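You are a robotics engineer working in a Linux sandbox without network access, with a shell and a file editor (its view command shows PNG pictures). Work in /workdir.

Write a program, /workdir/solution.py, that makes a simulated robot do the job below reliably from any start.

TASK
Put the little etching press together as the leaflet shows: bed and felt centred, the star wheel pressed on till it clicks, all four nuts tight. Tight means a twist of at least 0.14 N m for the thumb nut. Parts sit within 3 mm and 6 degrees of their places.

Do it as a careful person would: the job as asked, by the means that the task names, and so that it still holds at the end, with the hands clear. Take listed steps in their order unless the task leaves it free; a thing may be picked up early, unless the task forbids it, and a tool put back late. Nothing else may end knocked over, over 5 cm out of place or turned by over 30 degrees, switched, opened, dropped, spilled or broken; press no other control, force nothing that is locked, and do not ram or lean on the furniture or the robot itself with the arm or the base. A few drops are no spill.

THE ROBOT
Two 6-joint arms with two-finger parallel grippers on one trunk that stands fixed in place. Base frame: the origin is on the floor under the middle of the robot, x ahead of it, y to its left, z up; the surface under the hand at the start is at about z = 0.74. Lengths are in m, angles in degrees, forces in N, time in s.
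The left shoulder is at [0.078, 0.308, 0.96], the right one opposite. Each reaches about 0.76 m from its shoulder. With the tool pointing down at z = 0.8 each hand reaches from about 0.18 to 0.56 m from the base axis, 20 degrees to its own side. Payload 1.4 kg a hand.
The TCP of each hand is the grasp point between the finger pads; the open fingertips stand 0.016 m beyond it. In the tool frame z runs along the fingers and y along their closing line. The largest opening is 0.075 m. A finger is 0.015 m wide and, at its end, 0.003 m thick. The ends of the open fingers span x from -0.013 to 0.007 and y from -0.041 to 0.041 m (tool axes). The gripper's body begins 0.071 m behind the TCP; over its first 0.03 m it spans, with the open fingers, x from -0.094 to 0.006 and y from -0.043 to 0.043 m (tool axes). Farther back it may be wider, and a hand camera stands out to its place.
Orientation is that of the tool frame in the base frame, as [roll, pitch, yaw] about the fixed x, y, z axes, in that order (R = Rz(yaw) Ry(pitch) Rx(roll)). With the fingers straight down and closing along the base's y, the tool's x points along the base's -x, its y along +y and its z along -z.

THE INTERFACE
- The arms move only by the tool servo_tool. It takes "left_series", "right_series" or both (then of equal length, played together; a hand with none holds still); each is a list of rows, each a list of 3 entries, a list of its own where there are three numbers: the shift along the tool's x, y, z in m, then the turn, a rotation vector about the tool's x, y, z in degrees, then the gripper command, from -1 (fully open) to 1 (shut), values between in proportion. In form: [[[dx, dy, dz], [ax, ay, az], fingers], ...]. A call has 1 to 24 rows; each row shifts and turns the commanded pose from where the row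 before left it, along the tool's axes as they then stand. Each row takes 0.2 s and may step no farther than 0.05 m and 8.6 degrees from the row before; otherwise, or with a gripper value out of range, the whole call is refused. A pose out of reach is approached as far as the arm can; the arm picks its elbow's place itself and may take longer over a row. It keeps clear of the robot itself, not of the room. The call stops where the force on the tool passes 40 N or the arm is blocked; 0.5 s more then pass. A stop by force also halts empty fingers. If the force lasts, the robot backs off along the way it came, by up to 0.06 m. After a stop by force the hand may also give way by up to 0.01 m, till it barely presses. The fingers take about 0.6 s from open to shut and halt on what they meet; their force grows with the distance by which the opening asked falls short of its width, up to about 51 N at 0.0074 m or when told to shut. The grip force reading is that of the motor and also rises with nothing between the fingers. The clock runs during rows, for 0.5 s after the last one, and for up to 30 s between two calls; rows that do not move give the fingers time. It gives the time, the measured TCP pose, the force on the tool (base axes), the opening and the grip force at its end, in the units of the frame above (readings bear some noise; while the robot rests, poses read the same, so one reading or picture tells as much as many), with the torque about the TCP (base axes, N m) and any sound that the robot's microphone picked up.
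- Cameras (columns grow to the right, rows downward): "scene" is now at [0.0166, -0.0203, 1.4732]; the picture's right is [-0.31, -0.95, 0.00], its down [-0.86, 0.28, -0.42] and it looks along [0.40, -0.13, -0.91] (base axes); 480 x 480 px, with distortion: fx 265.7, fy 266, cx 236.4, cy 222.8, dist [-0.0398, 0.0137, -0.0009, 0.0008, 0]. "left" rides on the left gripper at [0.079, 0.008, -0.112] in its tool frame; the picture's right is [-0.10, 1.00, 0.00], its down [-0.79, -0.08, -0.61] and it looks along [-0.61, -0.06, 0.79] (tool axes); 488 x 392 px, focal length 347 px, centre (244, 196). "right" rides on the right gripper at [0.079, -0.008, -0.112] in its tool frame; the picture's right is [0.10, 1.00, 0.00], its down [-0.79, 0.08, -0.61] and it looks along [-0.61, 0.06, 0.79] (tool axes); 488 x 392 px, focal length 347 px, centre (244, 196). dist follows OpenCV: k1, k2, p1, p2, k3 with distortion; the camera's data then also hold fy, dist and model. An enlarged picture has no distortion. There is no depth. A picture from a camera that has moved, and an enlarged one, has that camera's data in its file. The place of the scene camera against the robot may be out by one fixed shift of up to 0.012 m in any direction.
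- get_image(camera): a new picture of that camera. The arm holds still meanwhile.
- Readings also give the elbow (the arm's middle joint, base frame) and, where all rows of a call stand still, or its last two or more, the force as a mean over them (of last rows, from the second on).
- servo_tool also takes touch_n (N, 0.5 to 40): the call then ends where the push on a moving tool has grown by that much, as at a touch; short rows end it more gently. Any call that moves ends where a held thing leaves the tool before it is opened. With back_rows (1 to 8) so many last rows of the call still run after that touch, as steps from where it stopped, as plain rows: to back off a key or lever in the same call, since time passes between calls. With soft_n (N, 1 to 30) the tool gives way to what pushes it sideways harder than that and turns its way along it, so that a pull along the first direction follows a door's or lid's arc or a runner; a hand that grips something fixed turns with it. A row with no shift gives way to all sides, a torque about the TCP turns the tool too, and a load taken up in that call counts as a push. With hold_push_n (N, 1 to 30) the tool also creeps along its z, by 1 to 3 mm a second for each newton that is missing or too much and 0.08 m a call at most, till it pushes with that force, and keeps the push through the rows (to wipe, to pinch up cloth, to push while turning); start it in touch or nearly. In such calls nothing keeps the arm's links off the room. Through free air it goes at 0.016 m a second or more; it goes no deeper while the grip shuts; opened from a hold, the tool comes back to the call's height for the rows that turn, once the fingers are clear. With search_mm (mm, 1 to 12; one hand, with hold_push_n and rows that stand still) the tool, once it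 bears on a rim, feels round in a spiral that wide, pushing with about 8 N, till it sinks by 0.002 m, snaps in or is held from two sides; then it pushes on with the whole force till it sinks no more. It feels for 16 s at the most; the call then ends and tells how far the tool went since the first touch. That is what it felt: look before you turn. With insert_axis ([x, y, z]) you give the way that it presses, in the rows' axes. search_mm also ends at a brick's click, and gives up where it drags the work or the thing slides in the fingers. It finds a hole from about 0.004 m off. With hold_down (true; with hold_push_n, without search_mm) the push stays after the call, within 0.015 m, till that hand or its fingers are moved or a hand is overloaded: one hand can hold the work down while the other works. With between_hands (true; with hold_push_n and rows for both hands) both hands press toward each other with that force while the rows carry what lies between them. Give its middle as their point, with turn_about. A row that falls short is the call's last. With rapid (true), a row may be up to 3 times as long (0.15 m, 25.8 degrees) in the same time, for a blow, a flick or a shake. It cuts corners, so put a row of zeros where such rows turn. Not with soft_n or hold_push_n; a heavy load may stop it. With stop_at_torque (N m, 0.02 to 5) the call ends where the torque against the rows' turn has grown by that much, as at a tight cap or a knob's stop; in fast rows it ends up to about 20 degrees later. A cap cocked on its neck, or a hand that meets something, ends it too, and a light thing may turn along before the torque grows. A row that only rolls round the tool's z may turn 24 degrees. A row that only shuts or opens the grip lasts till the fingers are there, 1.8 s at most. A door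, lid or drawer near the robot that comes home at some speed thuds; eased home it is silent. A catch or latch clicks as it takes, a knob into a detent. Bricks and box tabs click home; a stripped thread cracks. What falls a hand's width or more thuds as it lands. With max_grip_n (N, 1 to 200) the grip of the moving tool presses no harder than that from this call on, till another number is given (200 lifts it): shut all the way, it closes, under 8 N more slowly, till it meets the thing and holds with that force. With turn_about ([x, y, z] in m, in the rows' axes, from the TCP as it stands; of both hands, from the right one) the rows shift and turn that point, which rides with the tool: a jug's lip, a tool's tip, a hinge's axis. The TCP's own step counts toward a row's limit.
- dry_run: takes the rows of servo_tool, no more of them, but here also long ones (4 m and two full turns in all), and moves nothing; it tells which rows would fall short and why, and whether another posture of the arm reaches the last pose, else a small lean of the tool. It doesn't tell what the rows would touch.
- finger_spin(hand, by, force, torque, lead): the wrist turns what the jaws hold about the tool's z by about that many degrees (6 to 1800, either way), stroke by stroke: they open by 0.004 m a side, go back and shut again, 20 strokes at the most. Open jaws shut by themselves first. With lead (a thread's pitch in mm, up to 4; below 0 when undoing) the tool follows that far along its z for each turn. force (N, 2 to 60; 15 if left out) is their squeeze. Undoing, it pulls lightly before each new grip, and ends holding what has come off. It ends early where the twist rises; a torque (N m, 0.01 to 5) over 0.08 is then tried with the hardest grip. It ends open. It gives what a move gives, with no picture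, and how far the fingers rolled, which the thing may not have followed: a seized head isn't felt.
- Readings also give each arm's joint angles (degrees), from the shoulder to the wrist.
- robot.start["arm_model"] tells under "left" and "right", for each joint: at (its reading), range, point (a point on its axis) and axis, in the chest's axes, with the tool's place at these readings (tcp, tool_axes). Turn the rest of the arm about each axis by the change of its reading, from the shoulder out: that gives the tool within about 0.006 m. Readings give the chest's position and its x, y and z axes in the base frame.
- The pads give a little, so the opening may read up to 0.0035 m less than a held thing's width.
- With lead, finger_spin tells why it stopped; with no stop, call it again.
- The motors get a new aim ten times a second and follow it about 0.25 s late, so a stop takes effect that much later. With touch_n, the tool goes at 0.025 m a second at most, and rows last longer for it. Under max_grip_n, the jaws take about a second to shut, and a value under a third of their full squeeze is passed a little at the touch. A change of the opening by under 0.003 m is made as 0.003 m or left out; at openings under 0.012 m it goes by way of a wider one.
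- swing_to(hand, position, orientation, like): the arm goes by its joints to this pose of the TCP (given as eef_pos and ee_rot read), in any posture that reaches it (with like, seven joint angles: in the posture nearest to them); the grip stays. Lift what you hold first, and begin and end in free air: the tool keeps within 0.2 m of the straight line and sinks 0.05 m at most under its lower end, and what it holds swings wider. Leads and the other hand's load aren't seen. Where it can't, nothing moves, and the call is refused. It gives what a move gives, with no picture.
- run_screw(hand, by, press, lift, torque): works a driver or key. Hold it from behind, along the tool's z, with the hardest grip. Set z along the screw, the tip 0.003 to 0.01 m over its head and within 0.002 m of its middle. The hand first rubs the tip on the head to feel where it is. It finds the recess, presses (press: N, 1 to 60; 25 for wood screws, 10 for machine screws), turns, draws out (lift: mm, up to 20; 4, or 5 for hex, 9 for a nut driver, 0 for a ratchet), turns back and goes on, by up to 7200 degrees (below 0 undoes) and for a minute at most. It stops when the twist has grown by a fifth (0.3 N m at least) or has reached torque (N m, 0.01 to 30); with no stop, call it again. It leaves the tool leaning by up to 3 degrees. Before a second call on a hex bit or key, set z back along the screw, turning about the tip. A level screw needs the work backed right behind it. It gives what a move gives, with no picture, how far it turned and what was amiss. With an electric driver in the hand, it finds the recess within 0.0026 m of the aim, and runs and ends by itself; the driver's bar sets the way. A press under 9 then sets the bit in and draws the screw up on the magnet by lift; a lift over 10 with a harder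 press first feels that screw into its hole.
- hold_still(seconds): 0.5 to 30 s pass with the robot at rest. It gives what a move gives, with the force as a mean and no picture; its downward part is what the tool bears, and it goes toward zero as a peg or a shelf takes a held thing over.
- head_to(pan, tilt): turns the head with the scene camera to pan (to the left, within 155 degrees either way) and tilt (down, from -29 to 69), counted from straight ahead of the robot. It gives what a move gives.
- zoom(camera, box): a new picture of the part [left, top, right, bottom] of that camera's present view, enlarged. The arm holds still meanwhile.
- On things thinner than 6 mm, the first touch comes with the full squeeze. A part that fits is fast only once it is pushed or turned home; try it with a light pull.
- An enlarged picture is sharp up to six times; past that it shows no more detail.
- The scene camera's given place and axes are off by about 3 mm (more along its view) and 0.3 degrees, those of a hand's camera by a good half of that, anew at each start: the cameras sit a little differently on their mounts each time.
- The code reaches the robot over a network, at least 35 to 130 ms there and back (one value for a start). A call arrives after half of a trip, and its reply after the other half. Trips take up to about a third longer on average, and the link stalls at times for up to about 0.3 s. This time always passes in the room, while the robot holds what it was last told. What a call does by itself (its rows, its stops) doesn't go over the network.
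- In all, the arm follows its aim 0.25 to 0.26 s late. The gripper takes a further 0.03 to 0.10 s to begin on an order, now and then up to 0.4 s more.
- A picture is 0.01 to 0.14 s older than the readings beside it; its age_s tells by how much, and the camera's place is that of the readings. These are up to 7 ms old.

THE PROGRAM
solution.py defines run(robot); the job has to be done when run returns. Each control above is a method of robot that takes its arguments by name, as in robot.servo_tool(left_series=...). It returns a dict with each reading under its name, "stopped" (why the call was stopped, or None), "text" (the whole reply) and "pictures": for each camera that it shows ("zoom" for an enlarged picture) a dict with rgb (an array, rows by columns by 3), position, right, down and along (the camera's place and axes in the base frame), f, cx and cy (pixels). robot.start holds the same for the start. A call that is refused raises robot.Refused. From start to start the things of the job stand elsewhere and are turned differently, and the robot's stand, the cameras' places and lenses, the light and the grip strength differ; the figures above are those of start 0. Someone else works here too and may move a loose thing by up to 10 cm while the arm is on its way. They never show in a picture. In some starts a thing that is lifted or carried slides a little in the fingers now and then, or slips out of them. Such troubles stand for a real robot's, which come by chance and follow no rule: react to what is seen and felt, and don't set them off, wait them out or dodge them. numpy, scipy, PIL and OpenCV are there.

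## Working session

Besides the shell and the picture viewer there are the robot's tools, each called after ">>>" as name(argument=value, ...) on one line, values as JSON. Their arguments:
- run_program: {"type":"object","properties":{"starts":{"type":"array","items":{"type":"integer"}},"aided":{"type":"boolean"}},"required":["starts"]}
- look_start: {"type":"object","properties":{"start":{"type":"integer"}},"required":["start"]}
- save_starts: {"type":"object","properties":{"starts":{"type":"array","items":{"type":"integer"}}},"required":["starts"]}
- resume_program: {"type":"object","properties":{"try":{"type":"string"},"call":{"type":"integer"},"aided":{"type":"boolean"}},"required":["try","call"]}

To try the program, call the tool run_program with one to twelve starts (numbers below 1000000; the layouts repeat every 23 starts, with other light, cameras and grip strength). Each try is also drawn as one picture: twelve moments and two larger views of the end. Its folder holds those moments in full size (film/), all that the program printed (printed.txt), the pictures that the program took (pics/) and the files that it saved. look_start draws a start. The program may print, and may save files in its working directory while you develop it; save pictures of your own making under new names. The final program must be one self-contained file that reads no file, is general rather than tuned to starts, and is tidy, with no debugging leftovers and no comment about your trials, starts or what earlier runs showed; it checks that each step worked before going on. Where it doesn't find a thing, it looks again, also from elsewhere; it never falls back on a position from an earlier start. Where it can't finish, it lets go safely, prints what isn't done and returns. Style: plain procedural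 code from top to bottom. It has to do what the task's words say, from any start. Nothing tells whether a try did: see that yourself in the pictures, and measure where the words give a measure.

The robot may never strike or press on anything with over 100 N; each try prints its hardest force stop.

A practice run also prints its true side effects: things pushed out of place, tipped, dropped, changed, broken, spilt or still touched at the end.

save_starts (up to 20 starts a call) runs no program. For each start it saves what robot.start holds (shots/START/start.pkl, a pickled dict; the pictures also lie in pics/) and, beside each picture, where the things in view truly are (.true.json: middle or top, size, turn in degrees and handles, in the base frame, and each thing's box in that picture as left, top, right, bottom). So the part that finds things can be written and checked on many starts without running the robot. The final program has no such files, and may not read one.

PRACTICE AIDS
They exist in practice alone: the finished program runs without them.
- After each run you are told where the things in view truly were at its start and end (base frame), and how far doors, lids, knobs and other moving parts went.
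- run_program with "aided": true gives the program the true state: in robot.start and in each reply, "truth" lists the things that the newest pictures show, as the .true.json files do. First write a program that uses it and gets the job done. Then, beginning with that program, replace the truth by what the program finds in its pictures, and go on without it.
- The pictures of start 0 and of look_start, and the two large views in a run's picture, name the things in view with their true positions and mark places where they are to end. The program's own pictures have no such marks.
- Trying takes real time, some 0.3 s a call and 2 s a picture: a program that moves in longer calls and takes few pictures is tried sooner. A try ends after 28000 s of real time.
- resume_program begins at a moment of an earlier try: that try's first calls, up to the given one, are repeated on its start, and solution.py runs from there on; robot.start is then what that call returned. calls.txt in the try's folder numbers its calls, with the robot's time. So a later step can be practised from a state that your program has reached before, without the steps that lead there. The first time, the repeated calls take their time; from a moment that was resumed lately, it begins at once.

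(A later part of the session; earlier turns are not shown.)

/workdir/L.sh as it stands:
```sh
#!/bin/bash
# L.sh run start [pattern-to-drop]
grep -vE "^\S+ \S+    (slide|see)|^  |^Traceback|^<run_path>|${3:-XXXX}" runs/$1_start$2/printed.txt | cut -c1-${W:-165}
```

```bash
cd /workdir; awk 'NR%4==0' /tmp/mon.txt | head -20; W=175 ./L.sh 034 0 "measure|arrive|checkpoint" | grep -E "stroke|screw|TROUBLE|centre|STOP|EXC|TEXT" | awk '/screw 0 3.2/{f=1} f' | cut -c1-170 | sed 's/servo_tool stopped in//' | head -150
```

```text
[864 t1538] screw 0 3.2
[864 t1538] TROUBLE no way to turn a nut ['f', 'screw', 'screw', 'stroke_for']
[864 t1538] screw 0 3.2
[864 t1538] TROUBLE no way to turn a nut ['f', 'screw', 'screw', 'stroke_for']
[864 t1538] screw 0 3.2
[864 t1538] TROUBLE no way to turn a nut ['f', 'screw', 'screw', 'stroke_for']
[864 t1538] screw 0 3.2
[864 t1538] TROUBLE no way to turn a nut ['f', 'screw', 'screw', 'stroke_for']
[864 t1538] screw 0 3.2
[864 t1538] TROUBLE no way to turn a nut ['f', 'screw', 'screw', 'stroke_for']
[864 t1538] screw 0 3.2
[864 t1538] TROUBLE no way to turn a nut ['f', 'screw', 'screw', 'stroke_for']
[864 t1538] screw 1 3.2
[874 t1564]   STOP  row 9 (right hand): the torque grew by the amount asked
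[874 t1564] stroke 1 30 0.12 STOP 37.5 [-0.09  0.   -0.04] [-4.7 -1.3  0. ] open 22.9 [-0.9  0.3 -2.5  0.2  0.1 -1.5] h 7.41
[878 t1570] stroke 1 30 0.16 - 60.0 [ 0.08 -0.14  0.07] [3.1 0.8 4.4] open 22.6 [-2.   0.7 -1.1 -0.1  0.7  0.7] h 7.69
[882 t1578] stroke 1 30 0.16 - 60.0 [ 0.06 -0.12  0.07] [2.7 0.9 5.3] open 22.6 [ 1.2 -0.7  0.9  0.   0.2  2. ] h 7.72
[885 t1585] stroke 1 30 0.16 - 60.0 [-0.01 -0.08  0.07] [3.3 1.  6.7] open 22.7 [ 0.2 -0.7  0.5  0.1 -0.1  1.8] h 7.53
[889 t1594] stroke 1 30 0.16 - 60.0 [0.15 0.01 0.07] [4.  2.6 0.3] open 22.7 [-0.4 -0.3 -1.2 -0.1  0.5  1.8] h 7.40
[893 t1603] stroke 1 30 0.16 - 60.0 [ 0.02 -0.03  0.02] [4.5 1.6 7. ] open 22.7 [-0.1  0.4  0.6 -0.1  0.1  1.6] h 7.23
[897 t1612] stroke 1 30 0.16 - 60.0 [ 0.2  -0.06  0.06] [ 0.3 -0.6 -3.4] open 22.8 [ 0.3 -0.3  0.2 -0.1  0.3  2. ] h 7.07
[901 t1620] stroke 1 30 0.16 - 60.0 [ 0.15 -0.05  0.06] [ 1.  -0.6  2.4] open 22.9 [-0.3 -0.1  0.2 -0.   0.1  1.8] h 6.90
[905 t1628] stroke 1 30 0.16 - 60.0 [0.02 0.02 0.07] [5.4 1.  1.6] open 22.9 [-0.5  0.7 -0.3  0.  -0.3  2.1] h 6.80
[909 t1636] stroke 1 30 0.16 - 60.0 [-0.04 -0.03  0.08] [1.7 0.3 2. ] open 23.0 [-0.7 -0.  -0.1  0.4  0.   1.6] h 6.70
[912 t1642] stroke 1 30 0.16 - 60.0 [ 0.13 -0.12  0.07] [3.8 0.9 3.1] open 23.1 [-1.   0.5  0.3 -0.   0.4  2.1] h 6.54
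[916 t1650] stroke 1 30 0.16 - 60.0 [ 0.1  -0.07  0.09] [3.4 1.6 3.4] open 23.0 [-0.3 -0.8 -0.9  0.1 -0.   1.8] h 6.30
[919 t1657] stroke 1 30 0.16 - 60.0 [ 0.   -0.1   0.08] [3.8 1.6 2.6] open 22.9 [-0.7 -0.4  0.1  0.2 -0.1  1.9] h 6.20
[922 t1664] stroke 1 30 0.16 - 60.0 [ 0.02 -0.05  0.07] [2.3 0.8 2. ] open 22.8 [-0.7 -0.3 -0.4  0.   0.   1.9] h 6.07
[925 t1670] stroke 1 30 0.16 - 60.0 [ 0.05 -0.05  0.1 ] [4.3 1.5 2. ] open 22.6 [ 0.4 -0.5  0.6 -0.1 -0.1  1.8] h 5.96
[929 t1678] stroke 1 30 0.16 - 60.0 [0.07 0.03 0.1 ] [ 4.6 -0.4  4.8] open 22.6 [-0.9  1.3  0.1 -0.2  0.6  1.9] h 5.69
[933 t1687] stroke 1 30 0.16 - 60.0 [ 0.15 -0.07  0.07] [-3.6 -2.1 -0.6] open 22.6 [-1.2 -0.1 -1.3 -0.2  0.1  1.8] h 5.48
[937 t1696] stroke 1 30 0.16 - 60.0 [-0.17  0.11  0.08] [3.9 1.3 6.9] open 22.6 [ 0.8 -0.1  0.9  0.3 -0.5  1.4] h 5.43
[940 t1702] stroke 1 30 0.16 - 60.0 [0.05 0.05 0.06] [4.9 1.3 1.7] open 22.7 [-0.7  0.5 -1.1 -0.1  0.4  2. ] h 5.27
[944 t1710] stroke 1 30 0.16 - 60.0 [-0.07  0.07  0.03] [5.4 0.5 6.8] open 22.7 [-0.6  0.   0.3  0.1  0.5  1.8] h 5.07
[948 t1718] stroke 1 30 0.16 - 60.0 [0.03 0.06 0.06] [ 4.7  2.1 -1.1] open 22.7 [-0.3 -0.3 -1.4 -0.3  0.4  1.6] h 4.93
[952 t1727] stroke 1 30 0.16 - 60.0 [-0.03 -0.02  0.08] [3.6 1.1 9. ] open 22.8 [ 0.8 -0.6  1.2  0.2 -0.3  1.6] h 4.87
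[956 t1736] stroke 1 30 0.16 - 60.0 [-0.01  0.    0.05] [ 4.3  2.4 -0.4] open 22.8 [-1.  -0.4 -1.7  0.1  0.4  1.5] h 4.63
[960 t1743] stroke 1 30 0.16 - 60.0 [ 0.11 -0.11  0.04] [2.9 0.8 4.2] open 22.8 [-0.9 -0.1 -1.2 -0.1 -0.   1.8] h 4.46
[964 t1752] stroke 1 30 0.16 - 60.0 [-0.04  0.06  0.03] [4.1 2.4 0. ] open 22.9 [-1.4  0.6 -1.1 -0.3  0.3  1.9] h 4.39
[968 t1760] stroke 1 30 0.16 - 60.0 [-0.14  0.11  0.03] [4.3 1.4 5.7] open 22.9 [-0.5  0.3  0.1  0.1 -0.1  1.5] h 4.19
[971 t1766] stroke 1 30 0.16 - 60.0 [ 0.05 -0.1   0.05] [ 3.9 -0.2  5.4] open 23.0 [-0.7  0.6 -0.5  0.1  0.1  2.2] h 4.03
[975 t1774] stroke 1 30 0.16 - 60.0 [-0.05  0.13  0.05] [4.3 1.5 1. ] open 23.0 [ 0.2 -0.4  0.9  0.1  0.1  1.5] h 4.00
[979 t1781] stroke 1 30 0.16 - 60.0 [0.16 0.   0.07] [3.9 1.2 1.1] open 23.0 [-0.1 -0.   0.  -0.4  0.3  2. ] h 3.73
[983 t1789] stroke 1 30 0.16 - 60.0 [ 0.09 -0.14  0.05] [2.8 0.3 4.9] open 23.0 [-0.4  0.2  0.1  0.   0.5  2. ] h 3.61
[987 t1797]   STOP  row 11 (right hand): the torque grew by the amount asked
[987 t1797] stroke 1 30 0.16 STOP 60.0 [ 0.09 -0.07 -0.04] [ 0.  -1.4  0.2] open 22.9 [ 0.2 -0.2 -0.2 -0.1  0.1  2.1] h 3.40
[991 t1810] stroke 1 200 0.2 - 40.0 [-0.02 -0.11  0.05] [-0.1  0.4  0.2] open 22.8 [-0.5 -1.  -0.9 -0.1  0.3 -0.3] h 3.26
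[994 t1814] screw 2 3.2
[994 t1814] TROUBLE no way to turn a nut ['f', 'screw', 'screw', 'stroke_for']
[996 t1822] screw 2 3.2
[996 t1822] TROUBLE no way to turn a nut ['f', 'screw', 'screw', 'stroke_for']
[996 t1822] screw 2 3.2
[996 t1822] TROUBLE no way to turn a nut ['f', 'screw', 'screw', 'stroke_for']
[996 t1822] screw 2 3.2
[996 t1822] TROUBLE no way to turn a nut ['f', 'screw', 'screw', 'stroke_for']
[996 t1822] screw 2 3.2
[996 t1822] TROUBLE no way to turn a nut ['f', 'screw', 'screw', 'stroke_for']
[996 t1822] screw 2 3.2
[996 t1822] TROUBLE no way to turn a nut ['f', 'screw', 'screw', 'stroke_for']
[996 t1822] screw 3 3.2
[1005 t1850] stroke 3 30 0.12 - 90.0 [0.   0.07 0.09] [ 3.  -0.3  4.2] open 23.0 [-0.1  0.4 -0.5 -0.3 -0.5  0.4] h 8.01
[1009 t1859]   STOP  row 9 (right hand): the torque grew by the amount asked
[1009 t1859] stroke 3 30 0.12 STOP 30.0 [-0.12 -0.02 -0.09] [-4.  -0.2 -0.6] open 23.0 [-0.3 -0.8 -0.6  0.5  0.1 -1. ] h 7.81
[1012 t1867] stroke 3 30 0.16 - 90.0 [ 0.1  -0.18  0.08] [-0.1 -1.1  2.8] open 22.9 [-0.2  0.4  0.4 -0.1  0.2  1.4] h 7.63
[1015 t1875] stroke 3 30 0.16 - 90.0 [-0.06 -0.09  0.05] [3.1 1.8 3.5] open 22.9 [ 0.3 -0.  -0.6  0.  -0.3  1.8] h 7.43
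[1019 t1886] stroke 3 30 0.16 - 90.0 [-0.02 -0.07  0.05] [1.  2.  1.9] open 22.7 [-0.   2.1 -1.4  0.6  0.3  1.8] h 7.31
[1022 t1894] stroke 3 30 0.16 - 90.0 [ 0.16 -0.2   0.08] [1.6 0.8 0.9] open 22.6 [ 0.5  0.7 -0.1 -0.2  0.4  1.9] h 7.11
[1026 t1904] stroke 3 30 0.16 - 90.0 [ 0.02 -0.14  0.03] [1.6 1.6 0.8] open 22.6 [ 0.7 -1.   0.2  0.1 -0.2  1.8] h 6.89
[1029 t1912] stroke 3 30 0.16 - 90.0 [-0.01 -0.1   0.03] [3.  0.8 3.8] open 22.7 [0.3 0.5 0.4 0.2 0.3 1.9] h 6.67
[1033 t1922] stroke 3 30 0.16 - 90.0 [ 0.1  -0.11  0.06] [1.8 3.4 0.1] open 22.7 [ 0.6  0.7 -0.7  0.1  0.3  1.8] h 6.54
[1037 t1933] stroke 3 30 0.16 - 90.0 [-0.03 -0.04  0.05] [2.3 1.1 3. ] open 22.7 [-0.3  2.1 -1.1  0.3 -0.3  1.9] h 6.28
[1041 t1944] stroke 3 30 0.16 - 90.0 [ 0.   -0.17  0.03] [1.6 2.1 0.4] open 22.7 [ 0.5  0.9 -0.3  0.1  0.2  1.8] h 6.08
[1045 t1953] stroke 3 30 0.16 - 90.0 [-0.06 -0.05  0.04] [3.2 0.8 4.5] open 22.7 [-0.3  0.2 -0.5  0.2 -0.6  1.8] h 5.83
[1049 t1964] stroke 3 30 0.16 - 90.0 [-0.12  0.01  0.06] [ 2.8 -0.2  5.9] open 22.8 [ 0.2  1.4 -0.7  0.6 -0.2  1.6] h 5.55
[1052 t1973] stroke 3 30 0.16 - 90.0 [ 0.09 -0.2   0.03] [1.8 0.4 0. ] open 22.8 [ 0.6  0.3 -0.2 -0.1  0.3  2. ] h 5.31
[1055 t1981] stroke 3 30 0.16 - 90.0 [ 0.05 -0.16  0.08] [ 0.2  1.3 -1.8] open 23.0 [-0.   0.3 -1.   0.3 -0.1  1.8] h 5.22
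[1059 t1990]   STOP  row 12 (right hand): the torque grew by the amount asked
[1059 t1990] stroke 3 30 0.16 STOP 67.5 [-0.13  0.14 -0.05] [-2.6 -0.7 -0.9] open 23.1 [-2.3  1.9 -1.9  0.7  0.6  3.5] h 4.99
[1062 t1999] stroke 3 30 0.2 - 90.0 [ 0.06 -0.1   0.08] [2.6 1.3 3.2] open 22.9 [ 0.5 -0.2  0.8 -0.1  0.   1.9] h 4.77
[1066 t2008] stroke 3 30 0.2 - 90.0 [-0.02  0.04  0.03] [3.3 1.5 0.2] open 22.9 [ 0.6  0.3 -0.1 -0.  -0.1  1.3] h 4.57
[1070 t2018] stroke 3 30 0.2 - 90.0 [ 0.05 -0.11  0.05] [ 2.8 -0.2  2.9] open 23.0 [ 0.2  1.5 -0.8  0.2  0.3  1.6] h 4.27
[1074 t2028] stroke 3 30 0.2 - 90.0 [ 0.13 -0.16  0.05] [1.5 1.  1.1] open 23.0 [ 0.2  1.3 -0.1 -0.1  0.1  1.8] h 4.04
[1077 t2036] stroke 3 30 0.2 - 90.0 [-0.06 -0.13  0.06] [ 1.3  1.3 -0.4] open 23.0 [ 0.1  0.3 -0.5  0.1 -0.4  1.9] h 3.90
[1081 t2046] stroke 3 30 0.2 - 90.0 [ 0.02 -0.11  0.04] [1.2 1.7 2.2] open 23.2 [-0.1  1.4 -0.4  0.8  0.   1.8] h 3.62
[1084 t2054] stroke 3 30 0.2 - 90.0 [ 0.08 -0.14  0.08] [2.7 1.1 0.7] open 23.0 [ 0.4 -0.5 -0.3  0.2 -0.1  2. ] h 3.35
[1095 t2083] centre [[-5.3, 1.3, 0.0], [-6.4, 1.8, 0.0]]
[1142 t2158] centre [[1.4, -1.4, 0.0], [-0.4, -0.6, 0.0]]
[1168 t2215] centre [[2.0, -1.0, 0.0], [-0.1, 0.1, 0.0]]
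[1203 t2282] centre [[0.1, -0.2, 0.0], [-1.8, -0.0, 0.0]]
[1203 t2282] screw 0 -inf
[1203 t2282] TROUBLE no way to turn a nut ['f', 'screw', 'screw', 'stroke_for']
[1203 t2282] screw 0 -inf
[1203 t2282] TROUBLE no way to turn a nut ['f', 'screw', 'screw', 'stroke_for']
[1203 t2282] screw 0 -inf
[1203 t2282] TROUBLE no way to turn a nut ['f', 'screw', 'screw', 'stroke_for']
[1203 t2282] screw 0 -inf
[1203 t2282] TROUBLE no way to turn a nut ['f', 'screw', 'screw', 'stroke_for']
[1203 t2282] screw 0 -inf
[1203 t2282] TROUBLE no way to turn a nut ['f', 'screw', 'screw', 'stroke_for']
[1203 t2282] screw 0 -inf
[1203 t2282] TROUBLE no way to turn a nut ['f', 'screw', 'screw', 'stroke_for']
[1203 t2282] screw 1 -inf
[1215 t2320] stroke 1 200 0.2 - 42.0 [-0.03 -0.02  0.07] [ 2.  -4.   1.9] open 22.7 [-0.2  0.7  0.3 -0.1 -0.   0.5] h 3.68
[1219 t2330] stroke 1 200 0.2 - 40.0 [-0.11 -0.04  0.08] [-0.3 -0.9  4.3] open 22.3 [-3.9  4.  -3.9  1.2  1.5 -0.7] h 2.99
[1220 t2331] TROUBLE a stroke on a nut went astray ['f', 'screw', 'screw', 'turn_nut']
Trouble: a stroke on a nut went astray
[1224 t2345] screw 1 -inf
[1236 t2374] stroke 1 200 0.2 - 40.0 [-0.14 -0.03  0.08] [-4.4  4.8  1.5] open 22.7 [ 0.2  2.1  1.6  0.3 -0.1 -0.5] h 2.30
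[1240 t2383] stroke 1 200 0.2 - 40.0 [-0.07  0.04  0.13] [-0.1 -0.5  4.9] open 22.6 [-1.9  2.6 -1.4  0.3  0.5 -0.3] h 2.31
[1244 t2393] stroke 1 200 0.2 - 40.0 [0.   0.08 0.09] [-0.4 -1.   5.2] open 22.2 [-0.9  2.5  0.4  0.1  0.1 -0.5] h 2.43
[1248 t2402] stroke 1 200 0.2 - 38.0 [-0.23  0.18  0.35] [ 2.1 -2.6  2.1] open 22.6 [-2.2  3.2 -5.1 -0.3  1.  -1. ] h 2.03
[1249 t2403] TROUBLE a stroke on a nut went astray ['f', 'screw', 'screw', 'turn_nut']
Trouble: a stroke on a nut went astray
[1253 t2417] screw 1 -inf
[1265 t2445] stroke 1 200 0.2 - 40.0 [-0.05  0.03  0.2 ] [-0.7  0.4  0.6] open 22.3 [ 3.6 -2.2  2.8 -1.  -0.7 -0.3] h 2.00
[1266 t2446] TROUBLE a stroke on a nut went astray ['f', 'screw', 'screw', 'turn_nut']
Trouble: a stroke on a nut went astray
[1270 t2460] screw 1 -inf
[1281 t2486] stroke 1 200 0.2 - 38.0 [ 0.02 -0.19  0.58] [-3.9 -2.6 -0.2] open 22.6 [ 0.3  2.4 -1.3  0.7  0.5  0.1] h 2.63
[1284 t2490] screw 2 -inf
[1294 t2509] stroke 2 30 0.12 - 60.0 [ 0.22 -0.04  0.05] [2.4 1.2 3.3] open 23.0 [-0.6 -0.1 -1.  -0.1  0.6  0.9] h 8.69
[1298 t2517] stroke 2 30 0.12 - 60.0 [0.08 0.07 0.06] [3.7 2.1 2.7] open 22.9 [-1.1 -0.2 -1.1 -0.   0.4  1.9] h 8.27
[1301 t2523] stroke 2 30 0.12 - 60.0 [ 0.09 -0.03  0.07] [3.1 1.2 4.4] open 22.7 [-0.9 -0.3  0.3  0.2  0.4  1.9] h 8.05
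[1305 t2532] stroke 2 30 0.12 - 60.0 [ 0.18 -0.12  0.06] [ 1.   0.5 -1. ] open 22.6 [-1.4  0.3 -1.2  0.1  0.3  1.6] h 8.03
[1308 t2539] stroke 2 30 0.12 - 60.0 [ 0.16 -0.09  0.05] [2.6 1.2 4.7] open 22.6 [-0.4  0.2  0.9  0.1  0.1  2.1] h 8.03
[1311 t2545] stroke 2 30 0.12 - 60.0 [ 0.1  -0.06  0.04] [3.2 1.1 4.3] open 22.7 [ 0.3 -0.5  0.2  0.1  0.1  1.8] h 7.93
[1315 t2554] stroke 2 30 0.12 - 60.0 [ 0.19 -0.06  0.07] [ 3.   2.1 -1.4] open 22.8 [-0.7 -0.3 -1.4  0.   0.5  2.1] h 7.76
[1319 t2562] stroke 2 30 0.12 - 60.0 [ 0.06 -0.01  0.06] [0.8 0.5 3.3] open 22.8 [-1.5  0.5 -0.1  0.1  0.   1.7] h 7.50
[1323 t2570] stroke 2 30 0.12 - 60.0 [-0.01  0.1   0.04] [3.6 3.4 1.1] open 23.0 [-1.3  0.3 -1.5 -0.1  0.3  1.6] h 7.42
[1327 t2579] stroke 2 30 0.12 - 60.0 [ 0.1  -0.09  0.06] [2.4 1.1 1.8] open 22.9 [ 0.  -0.4 -0.7  0.1  0.1  1.7] h 7.36
[1330 t2585] stroke 2 30 0.12 - 60.0 [ 0.   -0.03  0.07] [2.9 1.  4.1] open 23.0 [-0.8  0.3  0.2 -0.  -0.2  1.8] h 7.11
[1333 t2592] stroke 2 30 0.12 - 60.0 [ 0.09 -0.14  0.09] [2.1 2.  1.9] open 23.1 [-0.2 -0.1 -0.4  0.1  0.2  2. ] h 6.96
[1337 t2600] stroke 2 30 0.12 - 60.0 [ 0.05 -0.09  0.08] [1.8 2.6 0.2] open 23.1 [-1.1 -0.1 -0.8 -0.1  0.1  1.8] h 6.78
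[1341 t2608]   STOP  row 11 (right hand): the torque grew by the amount asked
[1341 t2608] stroke 2 30 0.12 STOP 52.5 [-0.03  0.   -0.06] [-3.7 -1.2 -0.3] open 22.9 [ 0.1 -0.2 -1.2  0.3  0.1  0.7] h 6.47
[1345 t2616] stroke 2 30 0.16 - 60.0 [ 0.13 -0.12  0.05] [2.1 2.9 1.7] open 22.6 [-0.6 -0.3 -1.2  0.2  0.8  0.5] h 6.36
[1348 t2622] stroke 2 30 0.16 - 60.0 [ 0.09 -0.12  0.05] [2.8 1.1 6.8] open 22.6 [ 0.2 -0.1  0.   0.1 -0.   2.2] h 6.19
[1351 t2628] stroke 2 30 0.16 - 60.0 [ 0.03 -0.05  0.08] [4.1 1.9 3.4] open 22.7 [ 0.1 -0.4 -1.   0.2 -0.2  2. ] h 6.10
[1355 t2637] stroke 2 30 0.16 - 60.0 [0.06 0.1  0.06] [2.6 2.8 2.7] open 22.7 [-0.7 -0.1 -0.6  0.3 -0.   2. ] h 5.96
[1358 t2644] stroke 2 30 0.16 - 60.0 [ 0.2  -0.03  0.05] [3.6 2.1 2.3] open 22.8 [ 0.4 -0.3 -0.3 -0.  -0.   2. ] h 5.84
[1362 t2652] stroke 2 30 0.16 - 60.0 [0.01 0.02 0.07] [1.  1.1 1. ] open 23.0 [-1.   0.4 -0.7  0.2  0.   2. ] h 5.66
[1366 t2660] stroke 2 30 0.16 - 60.0 [ 0.19 -0.1   0.08] [2.7 3.1 0.9] open 23.1 [-0.7  0.1 -0.9  0.1  0.4  1.8] h 5.54
[1370 t2667] stroke 2 30 0.16 - 60.0 [ 0.15 -0.15  0.07] [2.8 0.7 4.2] open 23.0 [-0.2  0.5  0.1 -0.2  0.2  1.9] h 5.27
[1373 t2674] stroke 2 30 0.16 - 60.0 [ 0.03 -0.1   0.06] [3.4 1.9 2.7] open 23.0 [-0.2 -0.3 -1.1  0.1 -0.1  2. ] h 5.14
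[1377 t2682] stroke 2 30 0.16 - 60.0 [ 0.   -0.02  0.04] [2.2 1.3 7.6] open 23.0 [-1.3  0.4  0.2  0.2  0.5  1.9] h 5.02
[1381 t2690] stroke 2 30 0.16 - 60.0 [0.24 0.   0.02] [ 3.7  2.5 -2.6] open 22.8 [ 0.2 -0.6 -0.9 -0.1 -0.1  1.7] h 4.88
[1385 t2698] stroke 2 30 0.16 - 60.0 [-0.01  0.01  0.07] [1.6 2.  5.6] open 22.8 [-1.6  0.2  0.6  0.5  0.9  1.6] h 4.72
[1389 t2705] stroke 2 30 0.16 - 60.0 [ 0.22 -0.09  0.05] [-0.1 -1.3  0.5] open 22.6 [-0.2  0.2  0.4 -0.1 -0.   1.9] h 4.72
[1392 t2711] stroke 2 30 0.16 - 60.0 [ 0.03 -0.01  0.03] [ 0.  -0.9  0.9] open 22.6 [-0.4 -0.1 -0.5  0.2  0.1  1.9] h 4.51
[1395 t2718] stroke 2 30 0.16 - 60.0 [ 0.15 -0.15  0.07] [2.7 1.7 2.5] open 22.7 [-0.4  0.3  0.3 -0.1  0.4  1.8] h 4.42awk: fatal: cannot open file `/tmp/mon.txt' for reading: No such file or directory
```

```bash
cd /workdir; W=175 ./L.sh 034 0 "measure|arrive|checkpoint" | grep -E "stroke|screw|TROUBLE|centre|STOP|EXC|TEXT" | awk '/t2718/{f=1} f' | grep -v "no way\|screw 0"| cut -c1-150 | sed 's/servo_tool stopped in//' | tail -22; grep -E "^\[(109[5-9]|11[0-9][0-9]|120[0-3]) " runs/034_start0/printed.txt | grep -E "measure|slide|STOP|centre" | cut -c1-130 | head -50; ps aux | grep mon.sh | head -3
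```

```text
[1410 t2749] stroke 2 30 0.16 - 60.0 [ 0.07 -0.07  0.04] [1.9 1.2 5.9] open 23.0 [ 0.2 -0.4  0.7  0.2  0.2  2.2] h 3.69
[1414 t2758] stroke 2 30 0.16 - 60.0 [-0.01  0.04  0.06] [3.2 2.1 4.4] open 22.9 [ 0.6 -0.5 -0.1  0.1  0.2  1.4] h 3.57
[1417 t2764] stroke 2 30 0.16 - 60.0 [ 0.08 -0.05  0.22] [2.5 1.8 2.2] open 23.0 [-0.5 -0.3 -0.7  0.1  0.1  2.8] h 3.45
[1420 t2771] stroke 2 30 0.16 - 60.0 [ 0.05 -0.03  0.27] [4.2 0.4 4.7] open 22.7 [ 1.1 -0.5  0.1  0.  -0.5  3. ] h 3.22
[1424 t2778]   STOP  row 6 (right hand): the torque grew by the amount asked
[1424 t2778] stroke 2 200 0.2 STOP 0.0 [-0.05 -0.02  0.11] [0.8 0.4 0.2] open 22.6 [ 0.1 -1.6  0.1 -0.4  0.3 -0.1] h 3.19
[1427 t2781] screw 3 -inf
[1436 t2796] stroke 3 30 0.12 - 60.0 [ 0.01 -0.09  0.07] [2.9 0.6 4.9] open 22.7 [ 0.2 -0.6 -0.3  0.5  0.2  0.8] h 2.94
[1440 t2802]   STOP  row 6 (right hand): the torque grew by the amount asked
[1440 t2802] stroke 3 30 0.12 STOP 22.5 [-0.08 -0.03 -0.19] [-3.  -0.1  0.7] open 22.7 [-0.5  0.2  0.2  0.3  0.1  3.6] h 2.78
[1444 t2809]   STOP  row 8 (right hand): the torque grew by the amount asked
[1444 t2809] stroke 3 200 0.2 STOP 10.0 [-0.13 -0.03  0.05] [-0.4  0.1  0.7] open 22.8 [ 0.8 -0.5  0.3  0.1 -0.2  0.5] h 2.77
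[1449 t2822] screw 1 -inf
[1460 t2858] stroke 1 200 0.2 - 40.0 [0.02 0.05 0.14] [ 1.2 -2.9  1.4] open 22.4 [ 0.6  0.2  0.2 -0.2 -0.3 -0.7] h 3.05
[1464 t2863]   STOP  row 5 (left hand): the torque grew by the amount asked
[1464 t2863] stroke 1 200 0.2 STOP 2.0 [-0.26 -0.08 -0.24] [-2.5  5.5 -1.1] open 22.8 [-1.3  0.5 -1.2  0.2  0.7  0.5] h 2.67
[1467 t2866] screw 2 -inf
[1481 t2902] stroke 2 200 0.2 - 40.0 [-0.08 -0.11  0.42] [-2.3 -1.7  0.3] open 22.8 [ 1.8 -0.7 -1.3  0.7 -0.4  0.9] h 3.25
[1484 t2907] screw 3 -inf
[1494 t2921]   STOP  row 5 (right hand): the torque grew by the amount asked
[1494 t2921] stroke 3 200 0.2 STOP 0.0 [-0.07  0.07 -0.07] [-0.2 -0.4 -0.3] open 22.3 [ 1.8  0.3 -1.6 -0.3  0.  -0.6] h 2.89
[1505 t2947] centre [[0.1, -0.1, 0.0], [-1.8, 0.2, 0.0]]
[1095 t2083] centre [[-5.3, 1.3, 0.0], [-6.4, 1.8, 0.0]]
[1101 t2099]    slide left miss [-1.7 -2.9 -1.3 -0.2  0.8 -0. ] F [ 0.4 -2.6  0.7]
[1105 t2106]    slide left miss [ 1.  -0.9 -0.7 -0.  -0.1 -0.1] F [-0.2  0.2  1.2]
[1108 t2107] measure True bed miss [ 6.1 -3.   0.   0.2 -0.9 -0.6] in hand  
[1109 t2110]    slide left miss [ 2.  -1.5  0.5 -0.2  0.1 -0.5] F [-3.9  5.   0.4]
[1111 t2110] measure True bed miss [ 1.7 -1.9  0.5  0.1 -0.9 -0.8] in hand  
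[1112 t2112]    slide left miss [ 1.  -1.   0.4 -0.   0.  -0.1] F [-4.8  3.8  0.5]
[1114 t2112] measure True bed miss [ 0.1 -1.5  0.5  0.1 -1.  -1.1] in hand  
[1115 t2114]    slide left miss [-0.  -0.8  0.2 -0.1  0.  -0.1] F [-3.6  4.7  0. ]
[1117 t2114] measure True bed miss [-0.8 -1.2  0.6  0.1 -1.  -1.2] in hand  
[1118 t2116]    slide left miss [-0.4 -0.9  0.3  0.1  0.1 -0. ] F [-0.6  0.9  0. ]
[1120 t2116] measure True bed miss [-1.2 -1.1  0.7  0.1 -1.  -1.3] in hand  
[1121 t2118]    slide left miss [-1.2  0.   0.5 -0.4 -0.1 -0.3] F [-3.   5.7  0.5]
[1123 t2118] measure True bed miss [-1.6 -0.4  0.7  0.  -1.  -1.5] in hand  
[1124 t2120]    slide left miss [-1.2 -0.3 -0.   0.   0.  -0. ] F [-0.2 -0.5  1. ]
[1126 t2120] measure True bed miss [-1.6 -0.4  0.8 -0.  -1.  -1.6] in hand  
[1127 t2122]    slide left miss [-0.7 -0.1  0.9  0.1  0.4 -0.1] F [ 1.2 -2.3  5.8]
[1129 t2122] measure True bed miss [-1.2 -0.5  0.9  0.  -1.  -1.8] in hand  
[1130 t2124]    slide left miss [-0.7 -0.2  0.2  0.   0.  -0.1] F [ 0.5 -2.8  2.3]
[1133 t2130]    slide left miss [0.4 1.4 1.7 0.2 0.2 0.4] F [ 0.   1.  -1.8]
[1137 t2142] measure True bed miss [-1.4  0.7  0.6 -1.   1.  -1.6] in hand  
[1140 t2150] measure True bed miss [-1.4  1.4  2.  -1.   1.1 -1.6] in hand  
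[1142 t2158] centre [[1.4, -1.4, 0.0], [-0.4, -0.6, 0.0]]
[1147 t2172]    slide right miss [ 0.1 -1.3  0.1 -0.5  0.  -0.2] F [-4.8 -2.8 -1.3]
[1151 t2178]    slide right miss [-0.1 -0.3 -0.  -0.2 -0.3  0.1] F [0.1 1.2 1.6]
[1154 t2180] measure True bed miss [-2.9  0.7  0.9 -2.8  2.2 -2. ] in hand  
[1155 t2183]    slide right miss [ 0.1  0.2 -0.1  0.1 -0.3 -0. ] F [6.  3.2 5.3]
[1157 t2183] measure True bed miss [-0.7  1.2  2.7 -2.   1.5 -2.2] in hand  
[1160 t2188]    slide right miss [ 0.6  0.9  2.6  0.2 -0.4  0. ] F [ 3.9  2.  -1. ]
[1163 t2198] measure True bed miss [-2.2  0.8  2.6 -1.8  1.3 -2.1] in hand  
[1166 t2207] measure True bed miss [-2.   1.   2.8 -1.7  1.2 -2.1] in hand  
[1168 t2215] centre [[2.0, -1.0, 0.0], [-0.1, 0.1, 0.0]]
[1174 t2232]    slide left miss [-1.3  0.  -6.8  0.1  0.7 -0.1] F [ 0.2 -0.1  0.9]
[1179 t2240]    slide left miss [ 0.1 -0.3  0.3 -0.1  0.1  0.1] F [ 0.1 -0.7  1. ]
[1182 t2241] measure True bed miss [-1.2 -1.6  2.   0.4 -1.6 -2.1] in hand  
[1183 t2244]    slide left miss [ 0.2 -0.5 -0.1 -0.1  0.1 -0.1] F [-1.4  5.3  0.8]
[1185 t2244] measure True bed miss [-0.8 -1.1  1.7  0.2 -1.3 -1.9] in hand  
[1186 t2245]    slide left miss [ 0.2 -0.6  0.3 -0.   0.1 -0.1] F [-1.   5.   2.1]
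[1188 t2245] measure True bed miss [-0.7 -0.8  1.3  0.1 -1.1 -1.8] in hand  
[1189 t2247]    slide left miss [-0.   0.7 -0.2 -0.2  0.  -0.4] F [-1.1  6.8  2.2]
[1191 t2247] measure True bed miss [-0.4  0.2  1.1 -0.1 -1.  -2.1] in hand  
[1194 t2254]    slide left miss [ 1.1 -0.1  3.5 -0.1 -0.   0.4] F [ 0.1  0.5 -1.9]
[1198 t2265] measure True bed miss [ 0.1 -0.  -1.1 -0.1  0.5 -2.2] in hand  
[1201 t2274] measure True bed miss [-0.1  0.2 -0.1 -0.2 -0.  -2.1] in hand  
[1203 t2282] centre [[0.1, -0.2, 0.0], [-1.8, -0.0, 0.0]]
agent     7728  0.0  0.0   4320  2644 ?        S    23:51   0:00 grep mon.sh
```

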